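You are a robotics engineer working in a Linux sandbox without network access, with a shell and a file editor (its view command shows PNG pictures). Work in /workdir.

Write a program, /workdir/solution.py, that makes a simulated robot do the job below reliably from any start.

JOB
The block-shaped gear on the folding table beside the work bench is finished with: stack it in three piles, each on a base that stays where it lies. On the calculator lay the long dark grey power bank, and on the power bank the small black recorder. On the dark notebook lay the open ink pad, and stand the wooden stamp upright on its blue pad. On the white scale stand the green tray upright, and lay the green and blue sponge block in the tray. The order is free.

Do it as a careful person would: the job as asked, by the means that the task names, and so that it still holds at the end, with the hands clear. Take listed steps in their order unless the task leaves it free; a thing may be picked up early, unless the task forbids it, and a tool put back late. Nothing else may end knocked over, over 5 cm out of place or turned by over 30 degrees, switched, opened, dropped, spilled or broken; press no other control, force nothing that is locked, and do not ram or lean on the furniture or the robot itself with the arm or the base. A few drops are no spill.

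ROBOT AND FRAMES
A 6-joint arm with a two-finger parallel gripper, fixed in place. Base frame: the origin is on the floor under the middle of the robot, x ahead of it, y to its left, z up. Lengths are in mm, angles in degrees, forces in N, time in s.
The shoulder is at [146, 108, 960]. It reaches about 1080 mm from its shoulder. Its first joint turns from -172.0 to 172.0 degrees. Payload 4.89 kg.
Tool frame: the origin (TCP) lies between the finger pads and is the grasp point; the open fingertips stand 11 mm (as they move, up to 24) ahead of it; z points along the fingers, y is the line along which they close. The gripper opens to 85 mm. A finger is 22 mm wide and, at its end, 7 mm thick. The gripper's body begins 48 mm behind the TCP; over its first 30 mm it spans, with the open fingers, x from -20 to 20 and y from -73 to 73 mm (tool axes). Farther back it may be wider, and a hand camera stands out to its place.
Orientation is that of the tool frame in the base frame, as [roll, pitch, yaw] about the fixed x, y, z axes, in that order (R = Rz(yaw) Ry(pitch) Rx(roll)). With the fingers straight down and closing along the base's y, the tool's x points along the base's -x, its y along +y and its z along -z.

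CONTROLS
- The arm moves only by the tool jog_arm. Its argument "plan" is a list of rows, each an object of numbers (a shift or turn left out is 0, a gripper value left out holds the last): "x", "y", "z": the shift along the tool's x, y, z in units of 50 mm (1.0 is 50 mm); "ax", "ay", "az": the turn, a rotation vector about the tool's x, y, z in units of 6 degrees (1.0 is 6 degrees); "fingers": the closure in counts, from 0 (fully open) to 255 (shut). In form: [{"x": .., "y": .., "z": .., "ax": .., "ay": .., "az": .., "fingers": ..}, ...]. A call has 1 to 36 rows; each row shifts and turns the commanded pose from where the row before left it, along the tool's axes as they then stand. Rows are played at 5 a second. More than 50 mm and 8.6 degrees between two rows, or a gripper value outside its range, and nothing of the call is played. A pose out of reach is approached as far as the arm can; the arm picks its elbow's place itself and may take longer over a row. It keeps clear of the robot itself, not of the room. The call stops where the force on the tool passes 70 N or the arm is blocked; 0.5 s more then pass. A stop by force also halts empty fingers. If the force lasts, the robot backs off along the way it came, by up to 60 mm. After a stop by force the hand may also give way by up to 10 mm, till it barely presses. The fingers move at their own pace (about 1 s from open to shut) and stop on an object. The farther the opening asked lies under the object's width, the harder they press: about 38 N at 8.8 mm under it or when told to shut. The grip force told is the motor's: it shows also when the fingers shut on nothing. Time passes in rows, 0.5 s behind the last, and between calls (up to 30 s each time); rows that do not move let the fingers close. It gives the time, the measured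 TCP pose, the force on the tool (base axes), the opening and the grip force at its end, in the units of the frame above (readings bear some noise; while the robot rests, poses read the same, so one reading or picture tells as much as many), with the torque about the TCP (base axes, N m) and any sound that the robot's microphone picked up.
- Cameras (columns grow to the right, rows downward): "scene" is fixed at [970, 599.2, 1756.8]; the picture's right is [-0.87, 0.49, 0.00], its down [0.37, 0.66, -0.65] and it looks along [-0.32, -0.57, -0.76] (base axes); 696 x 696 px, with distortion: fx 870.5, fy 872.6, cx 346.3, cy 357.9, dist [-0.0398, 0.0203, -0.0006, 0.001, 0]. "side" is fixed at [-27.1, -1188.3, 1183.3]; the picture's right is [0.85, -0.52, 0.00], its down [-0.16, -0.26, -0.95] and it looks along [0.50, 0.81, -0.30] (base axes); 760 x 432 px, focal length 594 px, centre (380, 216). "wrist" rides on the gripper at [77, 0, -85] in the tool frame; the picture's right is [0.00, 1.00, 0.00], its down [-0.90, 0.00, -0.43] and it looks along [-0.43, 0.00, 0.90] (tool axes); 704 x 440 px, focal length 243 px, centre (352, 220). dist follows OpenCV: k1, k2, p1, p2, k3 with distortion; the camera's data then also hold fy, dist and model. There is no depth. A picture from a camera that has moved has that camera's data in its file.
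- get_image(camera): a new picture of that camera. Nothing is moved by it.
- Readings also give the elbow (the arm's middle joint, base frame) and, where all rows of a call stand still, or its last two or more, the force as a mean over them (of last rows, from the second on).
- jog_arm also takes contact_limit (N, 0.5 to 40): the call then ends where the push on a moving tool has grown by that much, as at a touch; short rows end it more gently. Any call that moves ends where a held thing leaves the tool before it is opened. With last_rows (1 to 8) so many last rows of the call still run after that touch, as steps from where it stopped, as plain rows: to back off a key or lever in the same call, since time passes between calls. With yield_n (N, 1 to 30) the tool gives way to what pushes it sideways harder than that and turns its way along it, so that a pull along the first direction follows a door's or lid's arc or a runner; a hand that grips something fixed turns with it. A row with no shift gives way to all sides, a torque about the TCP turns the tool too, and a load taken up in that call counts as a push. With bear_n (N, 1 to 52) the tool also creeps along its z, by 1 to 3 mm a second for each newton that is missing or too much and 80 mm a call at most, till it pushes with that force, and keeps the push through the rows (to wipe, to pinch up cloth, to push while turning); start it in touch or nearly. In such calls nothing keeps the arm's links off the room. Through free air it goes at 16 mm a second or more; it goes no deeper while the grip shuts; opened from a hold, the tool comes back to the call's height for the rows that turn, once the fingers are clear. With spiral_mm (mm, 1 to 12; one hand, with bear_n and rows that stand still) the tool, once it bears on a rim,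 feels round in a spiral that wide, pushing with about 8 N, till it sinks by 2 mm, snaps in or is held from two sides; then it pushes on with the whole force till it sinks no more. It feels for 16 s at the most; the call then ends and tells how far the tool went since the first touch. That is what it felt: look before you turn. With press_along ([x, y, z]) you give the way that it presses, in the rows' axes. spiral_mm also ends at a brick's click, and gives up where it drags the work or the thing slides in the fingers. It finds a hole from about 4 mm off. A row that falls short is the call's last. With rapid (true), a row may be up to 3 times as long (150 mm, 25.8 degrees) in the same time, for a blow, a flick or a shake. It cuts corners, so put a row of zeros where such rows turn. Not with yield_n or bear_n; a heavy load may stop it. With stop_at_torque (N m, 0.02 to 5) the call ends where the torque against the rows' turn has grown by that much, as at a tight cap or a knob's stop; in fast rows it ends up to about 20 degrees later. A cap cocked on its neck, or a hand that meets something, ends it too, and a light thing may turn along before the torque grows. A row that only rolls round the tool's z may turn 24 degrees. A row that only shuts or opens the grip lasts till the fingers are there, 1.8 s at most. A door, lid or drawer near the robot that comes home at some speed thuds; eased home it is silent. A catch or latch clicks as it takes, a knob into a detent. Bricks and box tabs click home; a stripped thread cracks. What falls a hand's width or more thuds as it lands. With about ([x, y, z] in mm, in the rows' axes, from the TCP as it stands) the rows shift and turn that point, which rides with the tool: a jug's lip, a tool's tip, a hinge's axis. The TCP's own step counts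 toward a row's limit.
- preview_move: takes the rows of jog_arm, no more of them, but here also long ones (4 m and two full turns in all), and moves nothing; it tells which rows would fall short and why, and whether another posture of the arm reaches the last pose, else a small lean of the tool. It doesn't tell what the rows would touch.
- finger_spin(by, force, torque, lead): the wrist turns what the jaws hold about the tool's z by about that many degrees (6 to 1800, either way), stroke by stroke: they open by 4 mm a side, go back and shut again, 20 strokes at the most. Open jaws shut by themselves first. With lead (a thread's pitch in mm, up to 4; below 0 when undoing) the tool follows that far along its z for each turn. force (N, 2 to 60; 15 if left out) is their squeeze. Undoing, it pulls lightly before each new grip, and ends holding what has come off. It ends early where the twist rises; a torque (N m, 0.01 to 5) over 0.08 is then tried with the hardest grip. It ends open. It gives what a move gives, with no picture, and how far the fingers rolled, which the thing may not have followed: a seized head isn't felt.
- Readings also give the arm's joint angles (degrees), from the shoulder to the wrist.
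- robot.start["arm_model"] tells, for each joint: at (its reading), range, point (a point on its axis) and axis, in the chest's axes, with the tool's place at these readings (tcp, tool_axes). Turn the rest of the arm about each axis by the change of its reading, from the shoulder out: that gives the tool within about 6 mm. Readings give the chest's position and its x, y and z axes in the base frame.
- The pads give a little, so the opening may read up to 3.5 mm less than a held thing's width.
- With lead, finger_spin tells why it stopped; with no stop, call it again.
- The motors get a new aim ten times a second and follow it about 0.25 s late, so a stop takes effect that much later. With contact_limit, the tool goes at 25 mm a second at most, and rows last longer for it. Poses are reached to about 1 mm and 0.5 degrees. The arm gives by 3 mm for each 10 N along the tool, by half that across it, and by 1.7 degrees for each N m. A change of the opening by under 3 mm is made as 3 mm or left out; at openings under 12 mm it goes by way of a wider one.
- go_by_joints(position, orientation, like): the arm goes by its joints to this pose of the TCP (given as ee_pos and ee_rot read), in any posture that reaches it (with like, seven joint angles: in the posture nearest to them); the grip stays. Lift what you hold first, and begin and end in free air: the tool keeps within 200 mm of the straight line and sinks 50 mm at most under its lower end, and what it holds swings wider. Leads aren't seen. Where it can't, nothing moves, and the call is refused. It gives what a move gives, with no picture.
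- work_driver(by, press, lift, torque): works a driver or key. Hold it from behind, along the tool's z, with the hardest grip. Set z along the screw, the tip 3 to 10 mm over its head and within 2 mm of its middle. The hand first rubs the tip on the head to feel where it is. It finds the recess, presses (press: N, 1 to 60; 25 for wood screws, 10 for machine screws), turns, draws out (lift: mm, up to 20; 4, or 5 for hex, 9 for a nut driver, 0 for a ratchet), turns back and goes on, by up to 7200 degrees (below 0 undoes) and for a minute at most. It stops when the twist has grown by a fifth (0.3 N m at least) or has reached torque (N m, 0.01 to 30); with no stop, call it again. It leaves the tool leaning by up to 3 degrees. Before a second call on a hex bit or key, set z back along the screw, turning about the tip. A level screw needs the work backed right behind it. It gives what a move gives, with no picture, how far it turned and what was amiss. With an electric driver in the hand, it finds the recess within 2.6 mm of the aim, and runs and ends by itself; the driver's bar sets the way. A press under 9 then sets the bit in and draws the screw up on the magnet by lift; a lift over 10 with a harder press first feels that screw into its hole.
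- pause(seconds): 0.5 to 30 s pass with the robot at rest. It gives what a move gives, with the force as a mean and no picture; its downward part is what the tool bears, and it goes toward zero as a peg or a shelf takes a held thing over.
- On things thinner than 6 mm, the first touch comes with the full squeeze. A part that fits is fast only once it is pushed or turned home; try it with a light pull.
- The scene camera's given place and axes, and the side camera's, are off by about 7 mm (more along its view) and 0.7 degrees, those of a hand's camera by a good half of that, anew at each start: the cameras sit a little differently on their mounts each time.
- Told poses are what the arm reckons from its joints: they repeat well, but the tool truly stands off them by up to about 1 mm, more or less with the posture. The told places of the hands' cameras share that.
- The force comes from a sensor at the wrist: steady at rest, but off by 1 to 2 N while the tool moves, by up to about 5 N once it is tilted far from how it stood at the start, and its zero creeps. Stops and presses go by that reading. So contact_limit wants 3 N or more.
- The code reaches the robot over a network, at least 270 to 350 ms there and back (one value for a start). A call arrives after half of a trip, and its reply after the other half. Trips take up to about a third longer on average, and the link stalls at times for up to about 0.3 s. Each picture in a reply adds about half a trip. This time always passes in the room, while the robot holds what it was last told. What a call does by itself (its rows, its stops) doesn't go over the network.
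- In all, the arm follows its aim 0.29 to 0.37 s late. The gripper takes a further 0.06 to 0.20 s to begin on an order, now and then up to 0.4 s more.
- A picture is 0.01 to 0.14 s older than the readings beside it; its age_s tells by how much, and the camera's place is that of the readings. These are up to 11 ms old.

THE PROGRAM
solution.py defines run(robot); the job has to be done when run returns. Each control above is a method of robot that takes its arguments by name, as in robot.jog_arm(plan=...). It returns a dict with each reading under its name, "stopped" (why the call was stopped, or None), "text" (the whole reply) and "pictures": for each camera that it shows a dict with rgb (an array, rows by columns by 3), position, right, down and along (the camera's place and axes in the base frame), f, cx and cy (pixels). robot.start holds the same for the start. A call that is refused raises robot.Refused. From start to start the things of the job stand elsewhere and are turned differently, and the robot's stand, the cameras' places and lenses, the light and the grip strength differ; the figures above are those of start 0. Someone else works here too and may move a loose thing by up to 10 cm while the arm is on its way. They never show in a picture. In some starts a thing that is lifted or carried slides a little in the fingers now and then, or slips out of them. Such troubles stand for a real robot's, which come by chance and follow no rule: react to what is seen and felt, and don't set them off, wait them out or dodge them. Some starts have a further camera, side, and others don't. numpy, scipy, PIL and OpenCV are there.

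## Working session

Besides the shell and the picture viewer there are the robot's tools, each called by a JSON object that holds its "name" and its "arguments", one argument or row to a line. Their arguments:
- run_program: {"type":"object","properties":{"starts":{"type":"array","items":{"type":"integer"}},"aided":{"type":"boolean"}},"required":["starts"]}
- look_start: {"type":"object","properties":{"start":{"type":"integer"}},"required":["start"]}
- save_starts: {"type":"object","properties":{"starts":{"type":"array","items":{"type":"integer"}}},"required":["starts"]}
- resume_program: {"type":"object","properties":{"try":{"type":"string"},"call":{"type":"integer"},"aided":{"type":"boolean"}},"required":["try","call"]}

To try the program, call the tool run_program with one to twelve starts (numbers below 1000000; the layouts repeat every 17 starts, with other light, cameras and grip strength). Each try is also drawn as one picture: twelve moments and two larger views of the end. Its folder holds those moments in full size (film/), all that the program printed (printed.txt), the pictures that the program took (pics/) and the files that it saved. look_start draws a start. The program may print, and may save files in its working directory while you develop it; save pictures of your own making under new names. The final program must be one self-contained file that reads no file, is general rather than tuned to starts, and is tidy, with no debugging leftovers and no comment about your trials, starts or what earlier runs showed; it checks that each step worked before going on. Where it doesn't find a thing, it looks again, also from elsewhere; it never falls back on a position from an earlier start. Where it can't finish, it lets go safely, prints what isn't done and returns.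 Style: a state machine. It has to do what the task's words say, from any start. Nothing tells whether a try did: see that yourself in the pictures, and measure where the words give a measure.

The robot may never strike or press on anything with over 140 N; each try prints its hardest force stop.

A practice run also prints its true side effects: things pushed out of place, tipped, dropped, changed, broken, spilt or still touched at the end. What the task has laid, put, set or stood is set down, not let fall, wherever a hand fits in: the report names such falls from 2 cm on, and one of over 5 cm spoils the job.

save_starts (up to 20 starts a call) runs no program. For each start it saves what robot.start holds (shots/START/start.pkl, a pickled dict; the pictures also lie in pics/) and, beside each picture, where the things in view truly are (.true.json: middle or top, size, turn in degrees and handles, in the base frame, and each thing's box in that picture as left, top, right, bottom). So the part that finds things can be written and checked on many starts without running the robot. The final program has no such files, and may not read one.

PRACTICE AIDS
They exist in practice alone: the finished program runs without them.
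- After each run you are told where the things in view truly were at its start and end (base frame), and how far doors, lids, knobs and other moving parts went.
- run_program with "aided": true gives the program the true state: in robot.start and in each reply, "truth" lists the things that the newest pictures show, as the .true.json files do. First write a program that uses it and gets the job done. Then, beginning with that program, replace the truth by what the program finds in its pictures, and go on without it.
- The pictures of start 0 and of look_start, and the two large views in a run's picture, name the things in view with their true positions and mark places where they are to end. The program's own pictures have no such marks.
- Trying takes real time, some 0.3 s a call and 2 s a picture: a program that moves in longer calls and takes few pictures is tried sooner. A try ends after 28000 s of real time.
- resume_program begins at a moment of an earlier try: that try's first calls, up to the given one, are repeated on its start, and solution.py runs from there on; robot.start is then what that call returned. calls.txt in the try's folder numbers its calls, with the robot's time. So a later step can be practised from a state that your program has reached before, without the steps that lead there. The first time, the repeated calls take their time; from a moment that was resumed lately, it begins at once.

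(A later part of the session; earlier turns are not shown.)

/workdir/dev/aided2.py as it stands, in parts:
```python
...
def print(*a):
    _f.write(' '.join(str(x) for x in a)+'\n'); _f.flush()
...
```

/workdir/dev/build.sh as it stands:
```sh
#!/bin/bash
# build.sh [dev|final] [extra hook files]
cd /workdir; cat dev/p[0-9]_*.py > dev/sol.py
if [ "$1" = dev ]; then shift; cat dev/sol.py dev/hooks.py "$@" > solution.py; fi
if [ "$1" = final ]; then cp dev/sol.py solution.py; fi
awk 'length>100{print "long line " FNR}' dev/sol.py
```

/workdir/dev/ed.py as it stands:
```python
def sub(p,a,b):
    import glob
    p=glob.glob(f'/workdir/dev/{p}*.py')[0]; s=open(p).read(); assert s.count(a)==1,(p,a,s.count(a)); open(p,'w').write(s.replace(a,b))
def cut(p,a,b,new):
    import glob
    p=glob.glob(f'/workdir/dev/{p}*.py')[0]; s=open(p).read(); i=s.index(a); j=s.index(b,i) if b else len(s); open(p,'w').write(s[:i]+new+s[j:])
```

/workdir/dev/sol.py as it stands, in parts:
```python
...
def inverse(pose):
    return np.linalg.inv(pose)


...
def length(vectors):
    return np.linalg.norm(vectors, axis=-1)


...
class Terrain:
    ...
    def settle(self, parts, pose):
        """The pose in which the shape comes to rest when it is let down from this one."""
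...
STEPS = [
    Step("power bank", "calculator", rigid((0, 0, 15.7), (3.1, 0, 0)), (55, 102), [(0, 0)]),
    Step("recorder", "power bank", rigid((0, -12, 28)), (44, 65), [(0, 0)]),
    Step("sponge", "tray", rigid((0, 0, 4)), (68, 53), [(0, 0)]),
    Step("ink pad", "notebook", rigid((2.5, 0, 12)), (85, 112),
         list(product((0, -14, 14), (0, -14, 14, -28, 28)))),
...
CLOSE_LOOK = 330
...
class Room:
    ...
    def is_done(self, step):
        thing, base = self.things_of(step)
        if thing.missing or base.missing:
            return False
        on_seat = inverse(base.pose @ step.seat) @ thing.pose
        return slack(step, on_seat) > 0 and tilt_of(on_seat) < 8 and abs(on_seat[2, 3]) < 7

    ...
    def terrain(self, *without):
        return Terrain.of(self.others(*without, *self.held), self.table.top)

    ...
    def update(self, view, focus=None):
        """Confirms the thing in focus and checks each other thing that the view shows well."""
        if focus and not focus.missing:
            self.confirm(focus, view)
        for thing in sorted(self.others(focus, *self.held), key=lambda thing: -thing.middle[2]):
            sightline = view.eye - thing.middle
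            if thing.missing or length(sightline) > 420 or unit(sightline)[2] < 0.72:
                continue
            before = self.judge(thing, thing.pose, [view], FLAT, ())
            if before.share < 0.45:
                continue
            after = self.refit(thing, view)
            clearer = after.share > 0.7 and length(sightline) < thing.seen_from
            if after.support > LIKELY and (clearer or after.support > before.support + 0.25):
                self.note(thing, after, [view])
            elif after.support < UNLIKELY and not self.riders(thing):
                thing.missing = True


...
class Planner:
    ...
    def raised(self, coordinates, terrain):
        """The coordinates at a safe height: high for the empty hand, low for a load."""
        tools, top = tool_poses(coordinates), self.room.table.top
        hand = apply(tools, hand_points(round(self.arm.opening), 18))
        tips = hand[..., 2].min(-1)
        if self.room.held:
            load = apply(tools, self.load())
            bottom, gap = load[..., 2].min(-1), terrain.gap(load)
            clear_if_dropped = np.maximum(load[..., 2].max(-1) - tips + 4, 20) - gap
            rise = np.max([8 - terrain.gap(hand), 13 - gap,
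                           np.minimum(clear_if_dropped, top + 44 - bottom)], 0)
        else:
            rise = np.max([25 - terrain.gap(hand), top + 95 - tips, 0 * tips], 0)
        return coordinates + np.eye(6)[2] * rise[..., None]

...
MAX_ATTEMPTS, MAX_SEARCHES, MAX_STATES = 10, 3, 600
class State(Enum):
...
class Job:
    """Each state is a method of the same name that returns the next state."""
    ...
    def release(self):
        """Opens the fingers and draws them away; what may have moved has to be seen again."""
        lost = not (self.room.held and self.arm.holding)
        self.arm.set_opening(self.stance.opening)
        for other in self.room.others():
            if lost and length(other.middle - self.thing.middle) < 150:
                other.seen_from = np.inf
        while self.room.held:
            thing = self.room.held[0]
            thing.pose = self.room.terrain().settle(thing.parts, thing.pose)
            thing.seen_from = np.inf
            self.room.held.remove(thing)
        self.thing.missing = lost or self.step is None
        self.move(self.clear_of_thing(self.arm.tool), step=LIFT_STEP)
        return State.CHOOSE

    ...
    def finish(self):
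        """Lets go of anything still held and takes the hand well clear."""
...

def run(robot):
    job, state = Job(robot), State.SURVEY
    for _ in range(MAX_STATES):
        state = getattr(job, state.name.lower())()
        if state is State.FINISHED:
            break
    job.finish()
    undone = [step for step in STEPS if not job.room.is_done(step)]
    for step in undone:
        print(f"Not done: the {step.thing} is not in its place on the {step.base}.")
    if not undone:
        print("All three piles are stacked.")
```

```bash
cd /workdir/dev; python - <<'E'
from ed import *
cut('p7','''        while self.room.held:
            thing = self.room.held[0]''','''        self.thing.missing = lost or''','''        if self.room.held:
            resting = self.room.terrain().settle(self.thing.parts, self.thing.pose)
            sinking = resting @ inverse(self.thing.pose)
            for thing in self.room.held:
                thing.pose, thing.seen_from = sinking @ thing.pose, np.inf
            self.room.held = []
''')
sub('p4','''            clearer = after.share > 0.7 and length(sightline) < thing.seen_from
''','''            clearer = (after.share > 0.7 and length(sightline) < thing.seen_from
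                       and (after.support > 0.8 * thing.support or thing.seen_from > CLOSE_LOOK))
''')
cut('p7','def run(robot):',None,'''def run(robot):
    job, state = Job(robot), State.SURVEY
    for _ in range(MAX_STATES):
        state = getattr(job, state.name.lower())()
        if state is State.FINISHED:
            break
    job.finish()
    undone = [step for step in STEPS if not job.room.is_done(step)]
    for step in undone:
        print(f"Not done: the {step.thing} is not in its place on the {step.base}.")
    if not undone:
        print("All three piles are stacked.")
''')
E
cd ..; bash dev/build.sh; grep -l Traceback runs/*/out.txt 2>/dev/null; ls runs | wc -l; for r in runs/0{09,10,11,12,13,14,18}_*; do echo $r $(grep -a '^END' $r/out.txt | cut -c1-160); done
```

```text
69
runs/009_start1 END {'power bank': 1, 'recorder': 1, 'sponge': 1, 'ink pad': 1, 'stamp': 1, 'tray': 1} {} [137, 40] cpu 23
runs/009_start12 END {'power bank': 1, 'recorder': 1, 'sponge': 1, 'ink pad': 1, 'stamp': 1, 'tray': 1} {} [141, 42] cpu 22
runs/009_start13 END {'power bank': 1, 'recorder': 1, 'sponge': 1, 'ink pad': 1, 'stamp': 1, 'tray': 1} {} [140, 41] cpu 20
runs/009_start16 END {'power bank': 1, 'recorder': 1, 'sponge': 1, 'ink pad': 1, 'stamp': 1, 'tray': 1} {} [136, 40] cpu 27
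runs/009_start28 END {'power bank': 1, 'recorder': 1, 'sponge': 1, 'ink pad': 2, 'stamp': 1, 'tray': 1} {} [151, 43] cpu 23
runs/009_start6 END {'power bank': 3, 'recorder': 2, 'sponge': 1, 'ink pad': 1, 'stamp': 1, 'tray': 1} {} [190, 53] cpu 29
runs/009_start9 END {'power bank': 1, 'recorder': 1, 'sponge': 1, 'ink pad': 1, 'stamp': 1, 'tray': 1} {} [136, 40] cpu 22
runs/010_start17 END {'power bank': 1, 'recorder': 1, 'sponge': 4, 'ink pad': 2, 'stamp': 1, 'tray': 2} {} [222, 65] cpu 52
runs/010_start18 END {'power bank': 1, 'recorder': 1, 'sponge': 10, 'ink pad': 2, 'stamp': 1, 'tray': 3} {'sponge': 1} [312, 91] cpu 66
runs/010_start19 END {'power bank': 1, 'recorder': 1, 'sponge': 1, 'ink pad': 1, 'stamp': 1, 'tray': 1} {} [142, 41] cpu 24
runs/010_start20 END {'power bank': 1, 'recorder': 1, 'sponge': 1, 'ink pad': 1, 'stamp': 1, 'tray': 1} {} [141, 41] cpu 23
runs/010_start21 END {'power bank': 1, 'recorder': 1, 'sponge': 1, 'ink pad': 1, 'stamp': 1, 'tray': 1} {} [136, 39] cpu 20
runs/010_start22 END {'power bank': 1, 'recorder': 1, 'sponge': 1, 'ink pad': 1, 'stamp': 1, 'tray': 1} {} [141, 41] cpu 20
runs/010_start23 END {'power bank': 1, 'recorder': 1, 'sponge': 1, 'ink pad': 1, 'stamp': 1, 'tray': 1} {} [132, 37] cpu 17
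runs/010_start24 END {'power bank': 1, 'recorder': 1, 'sponge': 1, 'ink pad': 1, 'stamp': 1, 'tray': 1} {} [133, 38] cpu 20
runs/010_start25 END {'power bank': 1, 'recorder': 1, 'sponge': 1, 'ink pad': 1, 'stamp': 1, 'tray': 1} {'stamp': 1} [136, 39] cpu 21
runs/010_start26 END {'power bank': 1, 'recorder': 1, 'sponge': 10, 'ink pad': 1, 'stamp': 1, 'tray': 5} {} [255, 83] cpu 66
runs/010_start27 END {'power bank': 1, 'recorder': 1, 'sponge': 1, 'ink pad': 1, 'stamp': 1, 'tray': 1} {} [134, 38] cpu 18
runs/010_start29 END {'power bank': 2, 'recorder': 2, 'sponge': 1, 'ink pad': 2, 'stamp': 1, 'tray': 1} {} [181, 49] cpu 27
runs/011_start17 END {'power bank': 1, 'recorder': 3, 'sponge': 1, 'ink pad': 1, 'stamp': 1, 'tray': 1} {} [164, 46] cpu 30
runs/011_start18 END {'power bank': 1, 'recorder': 1, 'sponge': 1, 'ink pad': 2, 'stamp': 1, 'tray': 1} {} [145, 40] cpu 25
runs/011_start26 END {'power bank': 1, 'recorder': 1, 'sponge': 1, 'ink pad': 1, 'stamp': 1, 'tray': 1} {} [137, 40] cpu 24
runs/012_start30 END {'power bank': 1, 'recorder': 1, 'sponge': 1, 'ink pad': 1, 'stamp': 4, 'tray': 1} {} [180, 51] cpu 41
runs/012_start31 END {'power bank': 2, 'recorder': 2, 'sponge': 1, 'ink pad': 1, 'stamp': 3, 'tray': 1} {} [201, 54] cpu 34
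runs/012_start32 END {'power bank': 1, 'recorder': 1, 'sponge': 1, 'ink pad': 1, 'stamp': 3, 'tray': 1} {} [172, 47] cpu 31
runs/012_start33 END {'power bank': 1, 'recorder': 2, 'sponge': 1, 'ink pad': 2, 'stamp': 3, 'tray': 1} {} [201, 54] cpu 35
runs/013_start34 END {'power bank': 10, 'recorder': 1, 'sponge': 3, 'ink pad': 2, 'stamp': 1, 'tray': 7} {'sponge': 3, 'calculator': 3, 'tray': 3} [503, 164] cpu 166
runs/013_start35 END {'power bank': 2, 'recorder': 2, 'sponge': 2, 'ink pad': 2, 'stamp': 1, 'tray': 3} {'sponge': 3} [293, 90] cpu 88
runs/013_start36 END {'power bank': 2, 'recorder': 2, 'sponge': 2, 'ink pad': 2, 'stamp': 1, 'tray': 3} {} [247, 67] cpu 52
runs/013_start37 END {'power bank': 2, 'recorder': 1, 'sponge': 5, 'ink pad': 3, 'stamp': 1, 'tray': 4} {'sponge': 1} [319, 90] cpu 83
runs/014_start34 END {'power bank': 2, 'recorder': 1, 'sponge': 2, 'ink pad': 2, 'stamp': 1, 'tray': 3} {} [229, 64] cpu 60
runs/014_start38 END {'power bank': 2, 'recorder': 10, 'sponge': 2, 'ink pad': 2, 'stamp': 1, 'tray': 3} {} [267, 82] cpu 89
runs/014_start39 END {'power bank': 2, 'recorder': 1, 'sponge': 7, 'ink pad': 2, 'stamp': 1, 'tray': 3} {} [313, 93] cpu 149
runs/014_start40 END {'power bank': 2, 'recorder': 2, 'sponge': 1, 'ink pad': 2, 'stamp': 1, 'tray': 3} {} [240, 68] cpu 68
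runs/018_start41 END {'power bank': 1, 'recorder': 1, 'sponge': 1, 'ink pad': 1, 'stamp': 1, 'tray': 1} {} [135, 39] cpu 38
runs/018_start42 END {'power bank': 1, 'recorder': 1, 'sponge': 1, 'ink pad': 1, 'stamp': 1, 'tray': 1} {} [137, 40] cpu 37
runs/018_start43 END {'power bank': 1, 'recorder': 1, 'sponge': 1, 'ink pad': 1, 'stamp': 1, 'tray': 1} {} [135, 39] cpu 38
runs/018_start44 END {'power bank': 1, 'recorder': 1, 'sponge': 1, 'ink pad': 1, 'stamp': 1, 'tray': 1} {} [140, 41] cpu 48
runs/018_start45 END {'power bank': 2, 'recorder': 1, 'sponge': 1, 'ink pad': 2, 'stamp': 1, 'tray': 1} {} [167, 47] cpu 54
runs/018_start46 END {'power bank': 1, 'recorder': 1, 'sponge': 1, 'ink pad': 1, 'stamp': 1, 'tray': 1} {} [134, 38] cpu 46
runs/018_start47 END {'power bank': 1, 'recorder': 1, 'sponge': 1, 'ink pad': 1, 'stamp': 1, 'tray': 1} {} [135, 39] cpu 36
runs/018_start48 END {'power bank': 1, 'recorder': 1, 'sponge': 1, 'ink pad': 1, 'stamp': 1, 'tray': 1} {} [132, 38] cpu 46
runs/018_start49 END {'power bank': 1, 'recorder': 1, 'sponge': 1, 'ink pad': 1, 'stamp': 1, 'tray': 1} {} [132, 37] cpu 47
runs/018_start50 END {'power bank': 1, 'recorder': 1, 'sponge': 1, 'ink pad': 1, 'stamp': 1, 'tray': 1} {} [135, 39] cpu 40
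runs/018_start51 END {'power bank': 1, 'recorder': 1, 'sponge': 1, 'ink pad': 1, 'stamp': 1, 'tray': 1} {} [141, 42] cpu 53
runs/018_start52 END {'power bank': 1, 'recorder': 1, 'sponge': 2, 'ink pad': 1, 'stamp': 1, 'tray': 1} {} [147, 44] cpu 37
```

```bash
cd /workdir/dev; python - <<'E'
from ed import *
sub('p7','''    for _ in range(MAX_STATES):
        state = getattr(job, state.name.lower())()
        if state is State.FINISHED:
            break
    job.finish()
''','''    try:
        for _ in range(MAX_STATES):
            state = getattr(job, state.name.lower())()
            if state is State.FINISHED:
                break
    except Exception as fault:
        print(f"Stopped by a fault in the state {state.name}: {fault!r}")
    job.finish()
''')
E
cd ..; bash dev/build.sh final; python -m pyflakes solution.py 2>&1 | head; python -c "import ast;ast.parse(open('solution.py').read())"; grep -c . solution.py
```

```text
python3.13: No module named pyflakes
1231
```

{"name": "run_program", "arguments": {
  "starts": [1000,1001,1002,1003,1004,1005,1006,1007,1008,1009,1010,1011]
}}

```text
start 1000: the program ran to its end; ended at 376 s after 171 calls; force stops 0; side effects: none; picture: runs/019_start1000/film.png
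truly, at the start (base frame, mm): power bank middle [590.0, -60.0, 714.0], turned 0.0 degrees; calculator middle [740.0, -150.0, 710.0], turned 0.0 degrees; small recorder middle [574.0, -220.0, 715.0], turned -92.0 degrees; ink pad middle [628.0, -532.0, 708.0], turned -169.0 degrees; notebook middle [950.0, 50.0, 706.0], turned -90.0 degrees; rubber stamp middle [529.0, 97.0, 734.0], turned 166.0 degrees; ink pad top [621.0, -496.0, 714.0], turned -169.0 degrees; green parts tray middle [750.0, -350.0, 717.0], turned -90.0 degrees; kitchen scale pan top [750.0, 88.0, 718.0], turned 0.0 degrees; sponge middle [589.0, -331.0, 716.0]; pass tray top [750.0, -350.0, 704.0], turned -90.0 degrees; power bank key middle [615.0, -1.0, 728.0], slid to -0.0 (shut 0.0, open 2.0); kitchen scale middle [750.0, 70.0, 709.0], turned 0.0 degrees; kitchen scale tare button middle [805.0, -16.0, 719.0], slid to -0.0 (shut 0.0, open 2.0)
truly, at the end (base frame, mm): power bank middle [743.0, -150.0, 730.0], turned 0.0 degrees; calculator middle [740.0, -150.0, 710.0], turned 0.0 degrees; small recorder middle [742.0, -164.0, 758.0], turned -180.0 degrees; ink pad middle [951.0, 46.0, 721.0], turned -90.0 degrees; notebook middle [950.0, 50.0, 706.0], turned -90.0 degrees; rubber stamp middle [916.0, 47.0, 761.0], turned 89.0 degrees; ink pad top [915.0, 46.0, 727.0], turned -90.0 degrees; green parts tray middle [750.0, 89.0, 735.0], turned -90.0 degrees; kitchen scale pan top [750.0, 88.0, 718.0], turned 0.0 degrees; sponge middle [750.0, 90.0, 738.0]; pass tray top [750.0, 89.0, 722.0], turned -90.0 degrees; power bank key middle [767.0, -92.0, 748.0], slid to -0.0 (shut 0.0, open 2.0); desk fan vanes middle [946.0, -306.0, 965.0], turned to -0.0 degrees (shut 0.0, open 180.0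); desk fan middle [939.0, -265.0, 899.0], turned 10.0 degrees; kitchen scale tare button middle [805.0, -16.0, 719.0], slid to -0.0 (shut 0.0, open 2.0); kitchen scale middle [750.0, 70.0, 709.0], turned 0.0 degrees
truly, parts that move: power bank key slides from 0 (shut) to 2 (open) mm: -0 at the start, -0 to -0 on the way, -0 at the end; kitchen scale tare button slides from 0 (shut) to 2 (open) mm: -0 at the start, -0 to -0 on the way, -0 at the end; desk fan vanes turns from 0 (shut) to 180 (open) degrees: -0 at the start, -0 to -0 on the way, -0 at the end; desk fan speed dial turns from 0 (shut) to 120 (open) degrees: 0 at the start, 0 to 0 on the way, 0 at the end
All three piles are stacked.

start 1001: the program ran to its end; ended at 327 s after 138 calls; force stops 0; side effects: none; picture: runs/019_start1001/film.png
truly, at the start (base frame, mm): power bank middle [590.0, 40.0, 714.0], turned 0.0 degrees; calculator middle [740.0, -50.0, 710.0], turned 0.0 degrees; small recorder middle [623.0, -128.0, 715.0], turned -2.0 degrees; ink pad middle [696.0, -473.0, 708.0], turned 178.0 degrees; notebook middle [959.0, 116.0, 706.0], turned -162.0 degrees; rubber stamp middle [510.0, 255.0, 734.0], turned -159.0 degrees; ink pad top [697.0, -437.0, 714.0], turned 178.0 degrees; green parts tray middle [750.0, -250.0, 717.0], turned -90.0 degrees; kitchen scale pan top [750.0, 188.0, 718.0], turned 0.0 degrees; sponge middle [642.0, -260.0, 716.0]; pass tray top [750.0, -250.0, 704.0], turned -90.0 degrees; power bank key middle [615.0, 99.0, 728.0], slid to -0.0 (shut 0.0, open 2.0); kitchen scale middle [750.0, 170.0, 709.0], turned 0.0 degrees; kitchen scale tare button middle [805.0, 84.0, 719.0], slid to -0.0 (shut 0.0, open 2.0)
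truly, at the end (base frame, mm): power bank middle [741.0, -50.0, 730.0], turned 0.0 degrees; calculator middle [740.0, -50.0, 710.0], turned 0.0 degrees; small recorder middle [740.0, -63.0, 758.0], turned 0.0 degrees; ink pad middle [935.0, 139.0, 721.0], turned -162.0 degrees; notebook middle [959.0, 116.0, 706.0], turned -162.0 degrees; rubber stamp middle [923.0, 174.0, 761.0], turned -162.0 degrees; ink pad top [924.0, 173.0, 727.0], turned -162.0 degrees; green parts tray middle [751.0, 191.0, 735.0], turned -90.0 degrees; kitchen scale pan top [750.0, 188.0, 718.0], turned 0.0 degrees; sponge middle [751.0, 190.0, 738.0]; pass tray top [751.0, 191.0, 722.0], turned -90.0 degrees; power bank key middle [766.0, 8.0, 748.0], slid to -0.0 (shut 0.0, open 2.0); desk fan vanes middle [946.0, -206.0, 965.0], turned to -0.0 degrees (shut 0.0, open 180.0); desk fan middle [939.0, -165.0, 899.0], turned 10.0 degrees; kitchen scale tare button middle [805.0, 84.0, 719.0], slid to -0.0 (shut 0.0, open 2.0); desk fan speed dial middle [951.0, -234.0, 747.0], turned to 0.0 degrees (shut 0.0, open 120.0)
truly, parts that move: power bank key slides from 0 (shut) to 2 (open) mm: -0 at the start, -0 to -0 on the way, -0 at the end; kitchen scale tare button slides from 0 (shut) to 2 (open) mm: -0 at the start, -0 to -0 on the way, -0 at the end; desk fan vanes turns from 0 (shut) to 180 (open) degrees: -0 at the start, -0 to -0 on the way, -0 at the end; desk fan speed dial turns from 0 (shut) to 120 (open) degrees: 0 at the start, 0 to 0 on the way, 0 at the end
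All three piles are stacked.

start 1002: the program ran to its end; ended at 309 s after 133 calls; force stops 0; side effects: none; picture: runs/019_start1002/film.png
truly, at the start (base frame, mm): power bank middle [566.0, -34.0, 714.0], turned -173.0 degrees; calculator middle [740.0, -100.0, 710.0], turned 0.0 degrees; small recorder middle [603.0, -194.0, 715.0], turned 24.0 degrees; ink pad middle [634.0, -533.0, 708.0], turned 63.0 degrees; notebook middle [950.0, 100.0, 706.0], turned -90.0 degrees; rubber stamp middle [587.0, 233.0, 734.0], turned 106.0 degrees; ink pad top [666.0, -550.0, 714.0], turned 63.0 degrees; green parts tray middle [750.0, -300.0, 717.0], turned -90.0 degrees; kitchen scale pan top [750.0, 138.0, 718.0], turned 0.0 degrees; sponge middle [629.0, -347.0, 716.0]; pass tray top [750.0, -300.0, 704.0], turned -90.0 degrees; power bank key middle [549.0, -96.0, 728.0], slid to -0.0 (shut 0.0, open 2.0); kitchen scale tare button middle [805.0, 34.0, 719.0], slid to -0.0 (shut 0.0, open 2.0); kitchen scale middle [750.0, 120.0, 709.0], turned 0.0 degrees; desk fan middle [939.0, -215.0, 899.0], turned 10.0 degrees; desk fan vanes middle [946.0, -256.0, 965.0], turned to -0.0 degrees (shut 0.0, open 180.0)
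truly, at the end (base frame, mm): power bank middle [742.0, -102.0, 730.0], turned -180.0 degrees; calculator middle [740.0, -100.0, 710.0], turned 0.0 degrees; small recorder middle [742.0, -93.0, 759.0], turned 1.0 degrees; ink pad middle [952.0, 98.0, 721.0], turned -90.0 degrees; notebook middle [950.0, 100.0, 706.0], turned -90.0 degrees; rubber stamp middle [917.0, 99.0, 761.0], turned 89.0 degrees; ink pad top [916.0, 98.0, 727.0], turned -90.0 degrees; green parts tray middle [752.0, 136.0, 735.0], turned -90.0 degrees; kitchen scale pan top [750.0, 138.0, 718.0], turned 0.0 degrees; sponge middle [752.0, 137.0, 738.0]; pass tray top [752.0, 136.0, 722.0], turned -90.0 degrees; power bank key middle [718.0, -162.0, 741.0], slid to -0.0 (shut 0.0, open 2.0); desk fan vanes middle [946.0, -256.0, 965.0], turned to -0.0 degrees (shut 0.0, open 180.0); desk fan middle [939.0, -215.0, 899.0], turned 10.0 degrees; kitchen scale tare button middle [805.0, 34.0, 719.0], slid to -0.0 (shut 0.0, open 2.0); desk fan speed dial middle [951.0, -284.0, 747.0], turned to 0.0 degrees (shut 0.0, open 120.0)
truly, parts that move: power bank key slides from 0 (shut) to 2 (open) mm: -0 at the start, -0 to -0 on the way, -0 at the end; kitchen scale tare button slides from 0 (shut) to 2 (open) mm: -0 at the start, -0 to -0 on the way, -0 at the end; desk fan vanes turns from 0 (shut) to 180 (open) degrees: -0 at the start, -0 to -0 on the way, -0 at the end; desk fan speed dial turns from 0 (shut) to 120 (open) degrees: 0 at the start, 0 to 0 on the way, 0 at the end
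All three piles are stacked.

start 1003: the program ran to its end; ended at 302 s after 133 calls; force stops 0; side effects: none; picture: runs/019_start1003/film.png
truly, at the start (base frame, mm): power bank middle [540.0, -10.0, 714.0], turned 0.0 degrees; calculator middle [690.0, -100.0, 710.0], turned 0.0 degrees; small recorder middle [549.0, -155.0, 715.0], turned 0.0 degrees; ink pad middle [585.0, -530.0, 708.0], turned 66.0 degrees; notebook middle [900.0, 100.0, 706.0], turned -90.0 degrees; rubber stamp middle [546.0, 172.0, 734.0], turned -17.0 degrees; ink pad top [618.0, -545.0, 714.0], turned 66.0 degrees; green parts tray middle [700.0, -300.0, 717.0], turned -90.0 degrees; kitchen scale pan top [700.0, 138.0, 718.0], turned 0.0 degrees; sponge middle [570.0, -368.0, 716.0]; pass tray top [700.0, -300.0, 704.0], turned -90.0 degrees; power bank key middle [565.0, 49.0, 728.0], slid to -0.0 (shut 0.0, open 2.0); kitchen scale middle [700.0, 120.0, 709.0], turned 0.0 degrees; kitchen scale tare button middle [755.0, 34.0, 719.0], slid to -0.0 (shut 0.0, open 2.0)
truly, at the end (base frame, mm): power bank middle [691.0, -102.0, 730.0], turned 0.0 degrees; calculator middle [690.0, -100.0, 710.0], turned 0.0 degrees; small recorder middle [692.0, -114.0, 758.0], turned 0.0 degrees; ink pad middle [902.0, 96.0, 721.0], turned 180.0 degrees; notebook middle [900.0, 100.0, 706.0], turned -90.0 degrees; rubber stamp middle [903.0, 133.0, 761.0], turned 1.0 degrees; ink pad top [902.0, 132.0, 727.0], turned 180.0 degrees; green parts tray middle [701.0, 139.0, 735.0], turned -90.0 degrees; kitchen scale pan top [700.0, 138.0, 718.0], turned 0.0 degrees; sponge middle [701.0, 139.0, 738.0]; pass tray top [701.0, 139.0, 722.0], turned -90.0 degrees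; power bank key middle [716.0, -44.0, 748.0], slid to -0.0 (shut 0.0, open 2.0); desk fan vanes middle [896.0, -256.0, 965.0], turned to -0.0 degrees (shut 0.0, open 180.0); desk fan middle [889.0, -215.0, 899.0], turned 10.0 degrees; kitchen scale tare button middle [755.0, 34.0, 719.0], slid to -0.0 (shut 0.0, open 2.0); kitchen scale middle [700.0, 120.0, 709.0], turned 0.0 degrees
truly, parts that move: power bank key slides from 0 (shut) to 2 (open) mm: -0 at the start, -0 to -0 on the way, -0 at the end; kitchen scale tare button slides from 0 (shut) to 2 (open) mm: -0 at the start, -0 to -0 on the way, -0 at the end; desk fan vanes turns from 0 (shut) to 180 (open) degrees: -0 at the start, -0 to -0 on the way, -0 at the end; desk fan speed dial turns from 0 (shut) to 120 (open) degrees: 0 at the start, 0 to 0 on the way, 0 at the end
All three piles are stacked.

start 1004: the program ran to its end; ended at 301 s after 132 calls; force stops 0; side effects: none; picture: runs/019_start1004/film.png
truly, at the start (base frame, mm): power bank middle [590.0, 40.0, 714.0], turned 0.0 degrees; calculator middle [740.0, -50.0, 710.0], turned 0.0 degrees; small recorder middle [624.0, -123.0, 715.0], turned 134.0 degrees; ink pad middle [658.0, -415.0, 708.0], turned 94.0 degrees; notebook middle [932.0, 122.0, 706.0], turned 180.0 degrees; rubber stamp middle [523.0, 185.0, 734.0], turned 171.0 degrees; ink pad top [694.0, -412.0, 714.0], turned 94.0 degrees; green parts tray middle [750.0, -250.0, 717.0], turned -90.0 degrees; kitchen scale pan top [750.0, 188.0, 718.0], turned 0.0 degrees; sponge middle [589.0, -241.0, 716.0]; pass tray top [750.0, -250.0, 704.0], turned -90.0 degrees; power bank key middle [615.0, 99.0, 728.0], slid to -0.0 (shut 0.0,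 open 2.0); desk fan vanes middle [946.0, -206.0, 965.0], turned to -0.0 degrees (shut 0.0, open 180.0)
truly, at the end (base frame, mm): power bank middle [741.0, -52.0, 730.0], turned 0.0 degrees; calculator middle [740.0, -50.0, 710.0], turned 0.0 degrees; small recorder middle [741.0, -65.0, 758.0], turned -180.0 degrees; ink pad middle [915.0, 131.0, 721.0], turned 180.0 degrees; notebook middle [932.0, 122.0, 706.0], turned 180.0 degrees; rubber stamp middle [914.0, 169.0, 761.0], turned -178.0 degrees; ink pad top [915.0, 167.0, 727.0], turned 180.0 degrees; green parts tray middle [752.0, 187.0, 735.0], turned -90.0 degrees; kitchen scale pan top [750.0, 188.0, 718.0], turned 0.0 degrees; sponge middle [752.0, 187.0, 738.0]; pass tray top [752.0, 187.0, 722.0], turned -90.0 degrees; power bank key middle [767.0, 6.0, 748.0], slid to -0.0 (shut 0.0, open 2.0); desk fan vanes middle [946.0, -206.0, 965.0], turned to -0.0 degrees (shut 0.0, open 180.0); desk fan middle [939.0, -165.0, 899.0], turned 10.0 degrees; kitchen scale tare button middle [805.0, 84.0, 719.0], slid to -0.0 (shut 0.0, open 2.0); desk fan speed dial middle [951.0, -234.0, 747.0], turned to 0.0 degrees (shut 0.0, open 120.0)
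truly, parts that move: power bank key slides from 0 (shut) to 2 (open) mm: -0 at the start, -0 to -0 on the way, -0 at the end; desk fan vanes turns from 0 (shut) to 180 (open) degrees: -0 at the start, -0 to -0 on the way, -0 at the end; desk fan speed dial turns from 0 (shut) to 120 (open) degrees: 0 at the start, 0 to 0 on the way, 0 at the end; kitchen scale tare button slides from 0 (shut) to 2 (open) mm: -0 at the start, -0 to -0 on the way, -0 at the end
All three piles are stacked.

start 1005: the program ran to its end; ended at 308 s after 138 calls; force stops 0; side effects: none; picture: runs/019_start1005/film.png
truly, at the start (base frame, mm): power bank middle [576.0, -43.0, 714.0], turned 150.0 degrees; calculator middle [740.0, -100.0, 710.0], turned 0.0 degrees; small recorder middle [620.0, -219.0, 715.0], turned 180.0 degrees; ink pad middle [643.0, -524.0, 708.0], turned 77.0 degrees; notebook middle [950.0, 100.0, 706.0], turned -90.0 degrees; rubber stamp middle [584.0, 125.0, 734.0], turned -97.0 degrees; ink pad top [678.0, -532.0, 714.0], turned 77.0 degrees; green parts tray middle [750.0, -300.0, 717.0], turned -90.0 degrees; kitchen scale pan top [750.0, 138.0, 718.0], turned 0.0 degrees; sponge middle [628.0, -383.0, 716.0]; pass tray top [750.0, -300.0, 704.0], turned -90.0 degrees; power bank key middle [525.0, -81.0, 728.0], slid to -0.0 (shut 0.0, open 2.0)
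truly, at the end (base frame, mm): power bank middle [740.0, -102.0, 730.0], turned 0.0 degrees; calculator middle [740.0, -100.0, 710.0], turned 0.0 degrees; small recorder middle [741.0, -116.0, 758.0], turned -180.0 degrees; ink pad middle [952.0, 99.0, 721.0], turned -90.0 degrees; notebook middle [950.0, 100.0, 706.0], turned -90.0 degrees; rubber stamp middle [916.0, 101.0, 761.0], turned -90.0 degrees; ink pad top [916.0, 99.0, 727.0], turned -90.0 degrees; green parts tray middle [752.0, 138.0, 735.0], turned -90.0 degrees; kitchen scale pan top [750.0, 138.0, 718.0], turned 0.0 degrees; sponge middle [752.0, 138.0, 738.0]; pass tray top [752.0, 138.0, 722.0], turned -90.0 degrees; power bank key middle [765.0, -44.0, 748.0], slid to -0.0 (shut 0.0, open 2.0); desk fan vanes middle [946.0, -256.0, 965.0], turned to -0.0 degrees (shut 0.0, open 180.0); desk fan middle [939.0, -215.0, 899.0], turned 10.0 degrees; kitchen scale tare button middle [805.0, 34.0, 719.0], slid to -0.0 (shut 0.0, open 2.0); desk fan speed dial middle [951.0, -284.0, 747.0], turned to 0.0 degrees (shut 0.0, open 120.0)
truly, parts that move: power bank key slides from 0 (shut) to 2 (open) mm: -0 at the start, -0 to -0 on the way, -0 at the end; desk fan vanes turns from 0 (shut) to 180 (open) degrees: -0 at the start, -0 to -0 on the way, -0 at the end; desk fan speed dial turns from 0 (shut) to 120 (open) degrees: 0 at the start, 0 to 0 on the way, 0 at the end; kitchen scale tare button slides from 0 (shut) to 2 (open) mm: -0 at the start, -0 to -0 on the way, -0 at the end
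All three piles are stacked.

start 1006: the program ran to its end; ended at 308 s after 138 calls; force stops 0; side effects: none; picture: runs/019_start1006/film.png
truly, at the start (base frame, mm): power bank middle [540.0, -60.0, 714.0], turned 0.0 degrees; calculator middle [690.0, -150.0, 710.0], turned 0.0 degrees; small recorder middle [549.0, -246.0, 715.0], turned -124.0 degrees; ink pad middle [568.0, -568.0, 708.0], turned 108.0 degrees; notebook middle [900.0, 50.0, 706.0], turned -90.0 degrees; rubber stamp middle [538.0, 84.0, 734.0], turned -156.0 degrees; ink pad top [603.0, -557.0, 714.0], turned 108.0 degrees; green parts tray middle [700.0, -350.0, 717.0], turned -90.0 degrees; kitchen scale pan top [700.0, 88.0, 718.0], turned 0.0 degrees; sponge middle [542.0, -415.0, 716.0]; pass tray top [700.0, -350.0, 704.0], turned -90.0 degrees; power bank key middle [565.0, -1.0, 728.0], slid to -0.0 (shut 0.0, open 2.0); kitchen scale middle [700.0, 70.0, 709.0], turned 0.0 degrees; kitchen scale tare button middle [755.0, -16.0, 719.0], slid to -0.0 (shut 0.0, open 2.0)
truly, at the end (base frame, mm): power bank middle [693.0, -152.0, 730.0], turned 0.0 degrees; calculator middle [690.0, -150.0, 710.0], turned 0.0 degrees; small recorder middle [691.0, -166.0, 758.0], turned -180.0 degrees; ink pad middle [899.0, 45.0, 721.0], turned 180.0 degrees; notebook middle [900.0, 50.0, 706.0], turned -90.0 degrees; rubber stamp middle [898.0, 82.0, 761.0], turned -179.0 degrees; ink pad top [900.0, 81.0, 727.0], turned 180.0 degrees; green parts tray middle [698.0, 88.0, 735.0], turned -90.0 degrees; kitchen scale pan top [700.0, 88.0, 718.0], turned 0.0 degrees; sponge middle [698.0, 87.0, 738.0]; pass tray top [698.0, 88.0, 722.0], turned -90.0 degrees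; power bank key middle [717.0, -93.0, 748.0], slid to -0.0 (shut 0.0, open 2.0); desk fan vanes middle [896.0, -306.0, 965.0], turned to -0.0 degrees (shut 0.0, open 180.0); desk fan middle [889.0, -265.0, 899.0], turned 10.0 degrees; kitchen scale tare button middle [755.0, -16.0, 719.0], slid to -0.0 (shut 0.0, open 2.0); kitchen scale middle [700.0, 70.0, 709.0], turned 0.0 degrees
truly, parts that move: power bank key slides from 0 (shut) to 2 (open) mm: -0 at the start, -0 to -0 on the way, -0 at the end; kitchen scale tare button slides from 0 (shut) to 2 (open) mm: -0 at the start, -0 to -0 on the way, -0 at the end; desk fan vanes turns from 0 (shut) to 180 (open) degrees: -0 at the start, -0 to -0 on the way, -0 at the end; desk fan speed dial turns from 0 (shut) to 120 (open) degrees: 0 at the start, 0 to 0 on the way, 0 at the end
All three piles are stacked.

start 1007: the program ran to its end; ended at 297 s after 136 calls; force stops 0; side effects: none; picture: runs/019_start1007/film.png
truly, at the start (base frame, mm): power bank middle [511.0, -55.0, 714.0], turned -161.0 degrees; calculator middle [655.0, -120.0, 710.0], turned -12.0 degrees; small recorder middle [530.0, -220.0, 715.0], turned 173.0 degrees; ink pad middle [606.0, -542.0, 708.0], turned -131.0 degrees; notebook middle [904.0, 67.0, 706.0], turned 3.0 degrees; rubber stamp middle [487.0, 214.0, 734.0], turned -21.0 degrees; ink pad top [578.0, -518.0, 714.0], turned -131.0 degrees; green parts tray middle [700.0, -300.0, 717.0], turned -90.0 degrees; kitchen scale pan top [700.0, 138.0, 718.0], turned 0.0 degrees; sponge middle [547.0, -348.0, 716.0]; pass tray top [700.0, -300.0, 704.0], turned -90.0 degrees; kitchen scale middle [700.0, 120.0, 709.0], turned 0.0 degrees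; kitchen scale tare button middle [755.0, 34.0, 719.0], slid to -0.0 (shut 0.0, open 2.0); power bank key middle [507.0, -119.0, 728.0], slid to -0.0 (shut 0.0, open 2.0)
truly, at the end (base frame, mm): power bank middle [657.0, -120.0, 730.0], turned 168.0 degrees; calculator middle [655.0, -120.0, 710.0], turned -12.0 degrees; small recorder middle [659.0, -110.0, 760.0], turned 168.0 degrees; ink pad middle [893.0, 82.0, 721.0], turned -177.0 degrees; notebook middle [904.0, 67.0, 706.0], turned 3.0 degrees; rubber stamp middle [889.0, 119.0, 761.0], turned 4.0 degrees; ink pad top [890.0, 118.0, 727.0], turned -177.0 degrees; green parts tray middle [702.0, 142.0, 735.0], turned -90.0 degrees; kitchen scale pan top [700.0, 138.0, 718.0], turned 0.0 degrees; sponge middle [702.0, 144.0, 738.0]; pass tray top [702.0, 142.0, 722.0], turned -90.0 degrees; power bank key middle [620.0, -173.0, 741.0], slid to -0.0 (shut 0.0, open 2.0); desk fan vanes middle [896.0, -256.0, 965.0], turned to -0.0 degrees (shut 0.0, open 180.0); desk fan middle [889.0, -215.0, 899.0], turned 10.0 degrees; kitchen scale tare button middle [755.0, 34.0, 719.0], slid to -0.0 (shut 0.0, open 2.0); desk fan speed dial middle [901.0, -284.0, 747.0], turned to 0.0 degrees (shut 0.0, open 120.0)
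truly, parts that move: kitchen scale tare button slides from 0 (shut) to 2 (open) mm: -0 at the start, -0 to -0 on the way, -0 at the end; power bank key slides from 0 (shut) to 2 (open) mm: -0 at the start, -0 to -0 on the way, -0 at the end; desk fan vanes turns from 0 (shut) to 180 (open) degrees: -0 at the start, -0 to -0 on the way, -0 at the end; desk fan speed dial turns from 0 (shut) to 120 (open) degrees: 0 at the start, 0 to 0 on the way, 0 at the end
All three piles are stacked.

start 1008: the program ran to its end; ended at 309 s after 137 calls; force stops 0; side effects: none; picture: runs/019_start1008/film.png
truly, at the start (base frame, mm): power bank middle [538.0, 1.0, 714.0], turned -17.0 degrees; calculator middle [690.0, -100.0, 710.0], turned 0.0 degrees; small recorder middle [524.0, -176.0, 715.0], turned -99.0 degrees; ink pad middle [627.0, -611.0, 708.0], turned -88.0 degrees; notebook middle [918.0, 125.0, 706.0], turned -177.0 degrees; rubber stamp middle [501.0, 203.0, 734.0], turned 83.0 degrees; ink pad top [591.0, -613.0, 714.0], turned -88.0 degrees; green parts tray middle [700.0, -300.0, 717.0], turned -90.0 degrees; kitchen scale pan top [700.0, 138.0, 718.0], turned 0.0 degrees; sponge middle [600.0, -458.0, 716.0]; pass tray top [700.0, -300.0, 704.0], turned -90.0 degrees; power bank key middle [579.0, 50.0, 728.0], slid to -0.0 (shut 0.0, open 2.0); kitchen scale middle [700.0, 120.0, 709.0], turned 0.0 degrees; kitchen scale tare button middle [755.0, 34.0, 719.0], slid to -0.0 (shut 0.0, open 2.0)
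truly, at the end (base frame, mm): power bank middle [691.0, -100.0, 730.0], turned -180.0 degrees; calculator middle [690.0, -100.0, 710.0], turned 0.0 degrees; small recorder middle [691.0, -89.0, 760.0], turned -179.0 degrees; ink pad middle [916.0, 125.0, 721.0], turned -87.0 degrees; notebook middle [918.0, 125.0, 706.0], turned -177.0 degrees; rubber stamp middle [879.0, 122.0, 761.0], turned 94.0 degrees; ink pad top [880.0, 123.0, 727.0], turned -87.0 degrees; green parts tray middle [700.0, 136.0, 735.0], turned -90.0 degrees; kitchen scale pan top [700.0, 138.0, 718.0], turned 0.0 degrees; sponge middle [700.0, 137.0, 738.0]; pass tray top [700.0, 136.0, 722.0], turned -90.0 degrees; power bank key middle [666.0, -160.0, 741.0], slid to -0.0 (shut 0.0, open 2.0); desk fan vanes middle [896.0, -256.0, 965.0], turned to -0.0 degrees (shut 0.0, open 180.0); desk fan middle [889.0, -215.0, 899.0], turned 10.0 degrees; kitchen scale tare button middle [755.0, 34.0, 719.0], slid to -0.0 (shut 0.0, open 2.0); desk fan speed dial middle [901.0, -284.0, 747.0], turned to 0.0 degrees (shut 0.0, open 120.0)
truly, parts that move: power bank key slides from 0 (shut) to 2 (open) mm: -0 at the start, -0 to -0 on the way, -0 at the end; kitchen scale tare button slides from 0 (shut) to 2 (open) mm: -0 at the start, -0 to -0 on the way, -0 at the end; desk fan vanes turns from 0 (shut) to 180 (open) degrees: -0 at the start, -0 to -0 on the way, -0 at the end; desk fan speed dial turns from 0 (shut) to 120 (open) degrees: 0 at the start, 0 to 0 on the way, 0 at the end
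All three piles are stacked.

start 1009: the program ran to its end; ended at 336 s after 147 calls; force stops 0; side effects: none; picture: runs/019_start1009/film.png
truly, at the start (base frame, mm): power bank middle [574.0, -20.0, 714.0], turned 19.0 degrees; calculator middle [740.0, -100.0, 710.0], turned 0.0 degrees; small recorder middle [605.0, -204.0, 715.0], turned -64.0 degrees; ink pad middle [675.0, -517.0, 708.0], turned -20.0 degrees; notebook middle [950.0, 100.0, 706.0], turned -90.0 degrees; rubber stamp middle [565.0, 202.0, 734.0], turned 59.0 degrees; ink pad top [663.0, -551.0, 714.0], turned -20.0 degrees; green parts tray middle [750.0, -300.0, 717.0], turned -90.0 degrees; kitchen scale pan top [750.0, 138.0, 718.0], turned 0.0 degrees; sponge middle [625.0, -353.0, 716.0]; pass tray top [750.0, -300.0, 704.0], turned -90.0 degrees; power bank key middle [579.0, 44.0, 728.0], slid to -0.0 (shut 0.0, open 2.0)
truly, at the end (base frame, mm): power bank middle [741.0, -101.0, 730.0], turned 1.0 degrees; calculator middle [740.0, -100.0, 710.0], turned 0.0 degrees; small recorder middle [741.0, -113.0, 758.0], turned -180.0 degrees; ink pad middle [945.0, 100.0, 721.0], turned -89.0 degrees; notebook middle [950.0, 100.0, 706.0], turned -90.0 degrees; rubber stamp middle [908.0, 100.0, 761.0], turned 93.0 degrees; ink pad top [909.0, 99.0, 727.0], turned -89.0 degrees; green parts tray middle [749.0, 141.0, 735.0], turned -89.0 degrees; kitchen scale pan top [750.0, 138.0, 718.0], turned 0.0 degrees; sponge middle [749.0, 142.0, 738.0]; pass tray top [749.0, 141.0, 722.0], turned -89.0 degrees; power bank key middle [765.0, -42.0, 748.0], slid to -0.0 (shut 0.0, open 2.0); desk fan vanes middle [946.0, -256.0, 965.0], turned to -0.0 degrees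 (shut 0.0, open 180.0); desk fan middle [939.0, -215.0, 899.0], turned 10.0 degrees; kitchen scale tare button middle [805.0, 34.0, 719.0], slid to -0.0 (shut 0.0, open 2.0); desk fan speed dial middle [951.0, -284.0, 747.0], turned to 0.0 degrees (shut 0.0, open 120.0)
truly, parts that move: power bank key slides from 0 (shut) to 2 (open) mm: -0 at the start, -0 to -0 on the way, -0 at the end; desk fan vanes turns from 0 (shut) to 180 (open) degrees: -0 at the start, -0 to -0 on the way, -0 at the end; desk fan speed dial turns from 0 (shut) to 120 (open) degrees: 0 at the start, 0 to 0 on the way, 0 at the end; kitchen scale tare button slides from 0 (shut) to 2 (open) mm: -0 at the start, -0 to -0 on the way, -0 at the end
All three piles are stacked.

start 1010: the program ran to its end; ended at 300 s after 137 calls; force stops 0; side effects: none; picture: runs/019_start1010/film.png
truly, at the start (base frame, mm): power bank middle [571.0, -23.0, 714.0], turned 14.0 degrees; calculator middle [740.0, -100.0, 710.0], turned 0.0 degrees; small recorder middle [600.0, -180.0, 715.0], turned -90.0 degrees; ink pad middle [686.0, -487.0, 708.0], turned 174.0 degrees; notebook middle [958.0, 106.0, 706.0], turned -91.0 degrees; rubber stamp middle [529.0, 178.0, 734.0], turned -118.0 degrees; ink pad top [690.0, -451.0, 714.0], turned 174.0 degrees; green parts tray middle [750.0, -300.0, 717.0], turned -90.0 degrees; kitchen scale pan top [750.0, 138.0, 718.0], turned 0.0 degrees; sponge middle [635.0, -283.0, 716.0]; pass tray top [750.0, -300.0, 704.0], turned -90.0 degrees
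truly, at the end (base frame, mm): power bank middle [741.0, -102.0, 730.0], turned 0.0 degrees; calculator middle [740.0, -100.0, 710.0], turned 0.0 degrees; small recorder middle [741.0, -117.0, 758.0], turned -180.0 degrees; ink pad middle [959.0, 103.0, 721.0], turned -91.0 degrees; notebook middle [958.0, 106.0, 706.0], turned -91.0 degrees; rubber stamp middle [923.0, 104.0, 761.0], turned -91.0 degrees; ink pad top [923.0, 104.0, 727.0], turned -91.0 degrees; green parts tray middle [751.0, 137.0, 735.0], turned -90.0 degrees; kitchen scale pan top [750.0, 138.0, 718.0], turned 0.0 degrees; sponge middle [751.0, 137.0, 738.0]; pass tray top [751.0, 137.0, 722.0], turned -90.0 degrees; power bank key middle [766.0, -44.0, 748.0], slid to -0.0 (shut 0.0, open 2.0); desk fan vanes middle [946.0, -256.0, 965.0], turned to -0.0 degrees (shut 0.0, open 180.0); desk fan middle [939.0, -215.0, 899.0], turned 10.0 degrees; kitchen scale tare button middle [805.0, 34.0, 719.0], slid to -0.0 (shut 0.0, open 2.0); desk fan speed dial middle [951.0, -284.0, 747.0], turned to 0.0 degrees (shut 0.0, open 120.0)
truly, parts that move: desk fan vanes turns from 0 (shut) to 180 (open) degrees: -0 at the start, -0 to -0 on the way, -0 at the end; desk fan speed dial turns from 0 (shut) to 120 (open) degrees: 0 at the start, 0 to 0 on the way, 0 at the end; power bank key slides from 0 (shut) to 2 (open) mm: -0 at the start, -0 to -0 on the way, -0 at the end; kitchen scale tare button slides from 0 (shut) to 2 (open) mm: -0 at the start, -0 to -0 on the way, -0 at the end
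All three piles are stacked.

start 1011: the program ran to its end; ended at 289 s after 137 calls; force stops 0; side effects: none; picture: runs/019_start1011/film.png
truly, at the start (base frame, mm): power bank middle [590.0, -60.0, 714.0], turned 0.0 degrees; calculator middle [740.0, -150.0, 710.0], turned 0.0 degrees; small recorder middle [638.0, -271.0, 715.0], turned 4.0 degrees; ink pad middle [621.0, -574.0, 708.0], turned 107.0 degrees; notebook middle [942.0, 105.0, 706.0], turned -175.0 degrees; rubber stamp middle [555.0, 144.0, 734.0], turned -177.0 degrees; ink pad top [656.0, -564.0, 714.0], turned 107.0 degrees; green parts tray middle [750.0, -350.0, 717.0], turned -90.0 degrees; kitchen scale pan top [750.0, 88.0, 718.0], turned 0.0 degrees; sponge middle [604.0, -400.0, 716.0]; pass tray top [750.0, -350.0, 704.0], turned -90.0 degrees; power bank key middle [615.0, -1.0, 728.0], slid to -0.0 (shut 0.0, open 2.0); kitchen scale middle [750.0, 70.0, 709.0], turned 0.0 degrees; kitchen scale tare button middle [805.0, -16.0, 719.0], slid to -0.0 (shut 0.0, open 2.0)
truly, at the end (base frame, mm): power bank middle [741.0, -153.0, 730.0], turned 0.0 degrees; calculator middle [740.0, -150.0, 710.0], turned 0.0 degrees; small recorder middle [742.0, -166.0, 758.0], turned 0.0 degrees; ink pad middle [941.0, 105.0, 721.0], turned -175.0 degrees; notebook middle [942.0, 105.0, 706.0], turned -175.0 degrees; rubber stamp middle [937.0, 141.0, 761.0], turned -175.0 degrees; ink pad top [937.0, 141.0, 727.0], turned -175.0 degrees; green parts tray middle [751.0, 89.0, 735.0], turned -90.0 degrees; kitchen scale pan top [750.0, 88.0, 718.0], turned 0.0 degrees; sponge middle [751.0, 90.0, 738.0]; pass tray top [751.0, 89.0, 722.0], turned -90.0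 degrees; power bank key middle [766.0, -94.0, 748.0], slid to -0.0 (shut 0.0, open 2.0); desk fan vanes middle [946.0, -306.0, 965.0], turned to -0.0 degrees (shut 0.0, open 180.0); desk fan middle [939.0, -265.0, 899.0], turned 10.0 degrees; kitchen scale tare button middle [805.0, -16.0, 719.0], slid to -0.0 (shut 0.0, open 2.0); kitchen scale middle [750.0, 70.0, 709.0], turned 0.0 degrees
truly, parts that move: power bank key slides from 0 (shut) to 2 (open) mm: -0 at the start, -0 to -0 on the way, -0 at the end; kitchen scale tare button slides from 0 (shut) to 2 (open) mm: -0 at the start, -0 to -0 on the way, -0 at the end; desk fan vanes turns from 0 (shut) to 180 (open) degrees: -0 at the start, -0 to -0 on the way, -0 at the end; desk fan speed dial turns from 0 (shut) to 120 (open) degrees: 0 at the start, 0 to 0 on the way, 0 at the end
All three piles are stacked.
```

```bash
cd /workdir; cp solution.py dev/final_019.py; ls runs/019_start1000 runs/019_start1000/film; head -5 runs/019_start1000/calls.txt | cut -c1-250; for r in runs/019_*; do echo $r $(grep -c -i "left the tool" $r/calls.txt) $(grep -c -i "stopped" $r/calls.txt); done
```

```text
runs/019_start1000:
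calls.txt
film
film.png
pics
printed.txt
solution.py

runs/019_start1000/film:
00_0s.png
01_29s.png
02_57s.png
03_78s.png
04_99s.png
05_117s.png
06_151s.png
07_178s.png
08_215s.png
09_258s.png
10_329s.png
11_376s.png
1 5.1 s jog_arm
2 5.4 s get_image
3 9.2 s jog_arm
4 9.5 s get_image
5 12.2 s jog_arm
runs/019_start1000 0 0
runs/019_start1001 0 0
runs/019_start1002 0 0
runs/019_start1003 0 0
runs/019_start1004 0 0
runs/019_start1005 0 0
runs/019_start1006 0 0
runs/019_start1007 0 0
runs/019_start1008 0 0
runs/019_start1009 0 0
runs/019_start1010 0 0
runs/019_start1011 0 0
```

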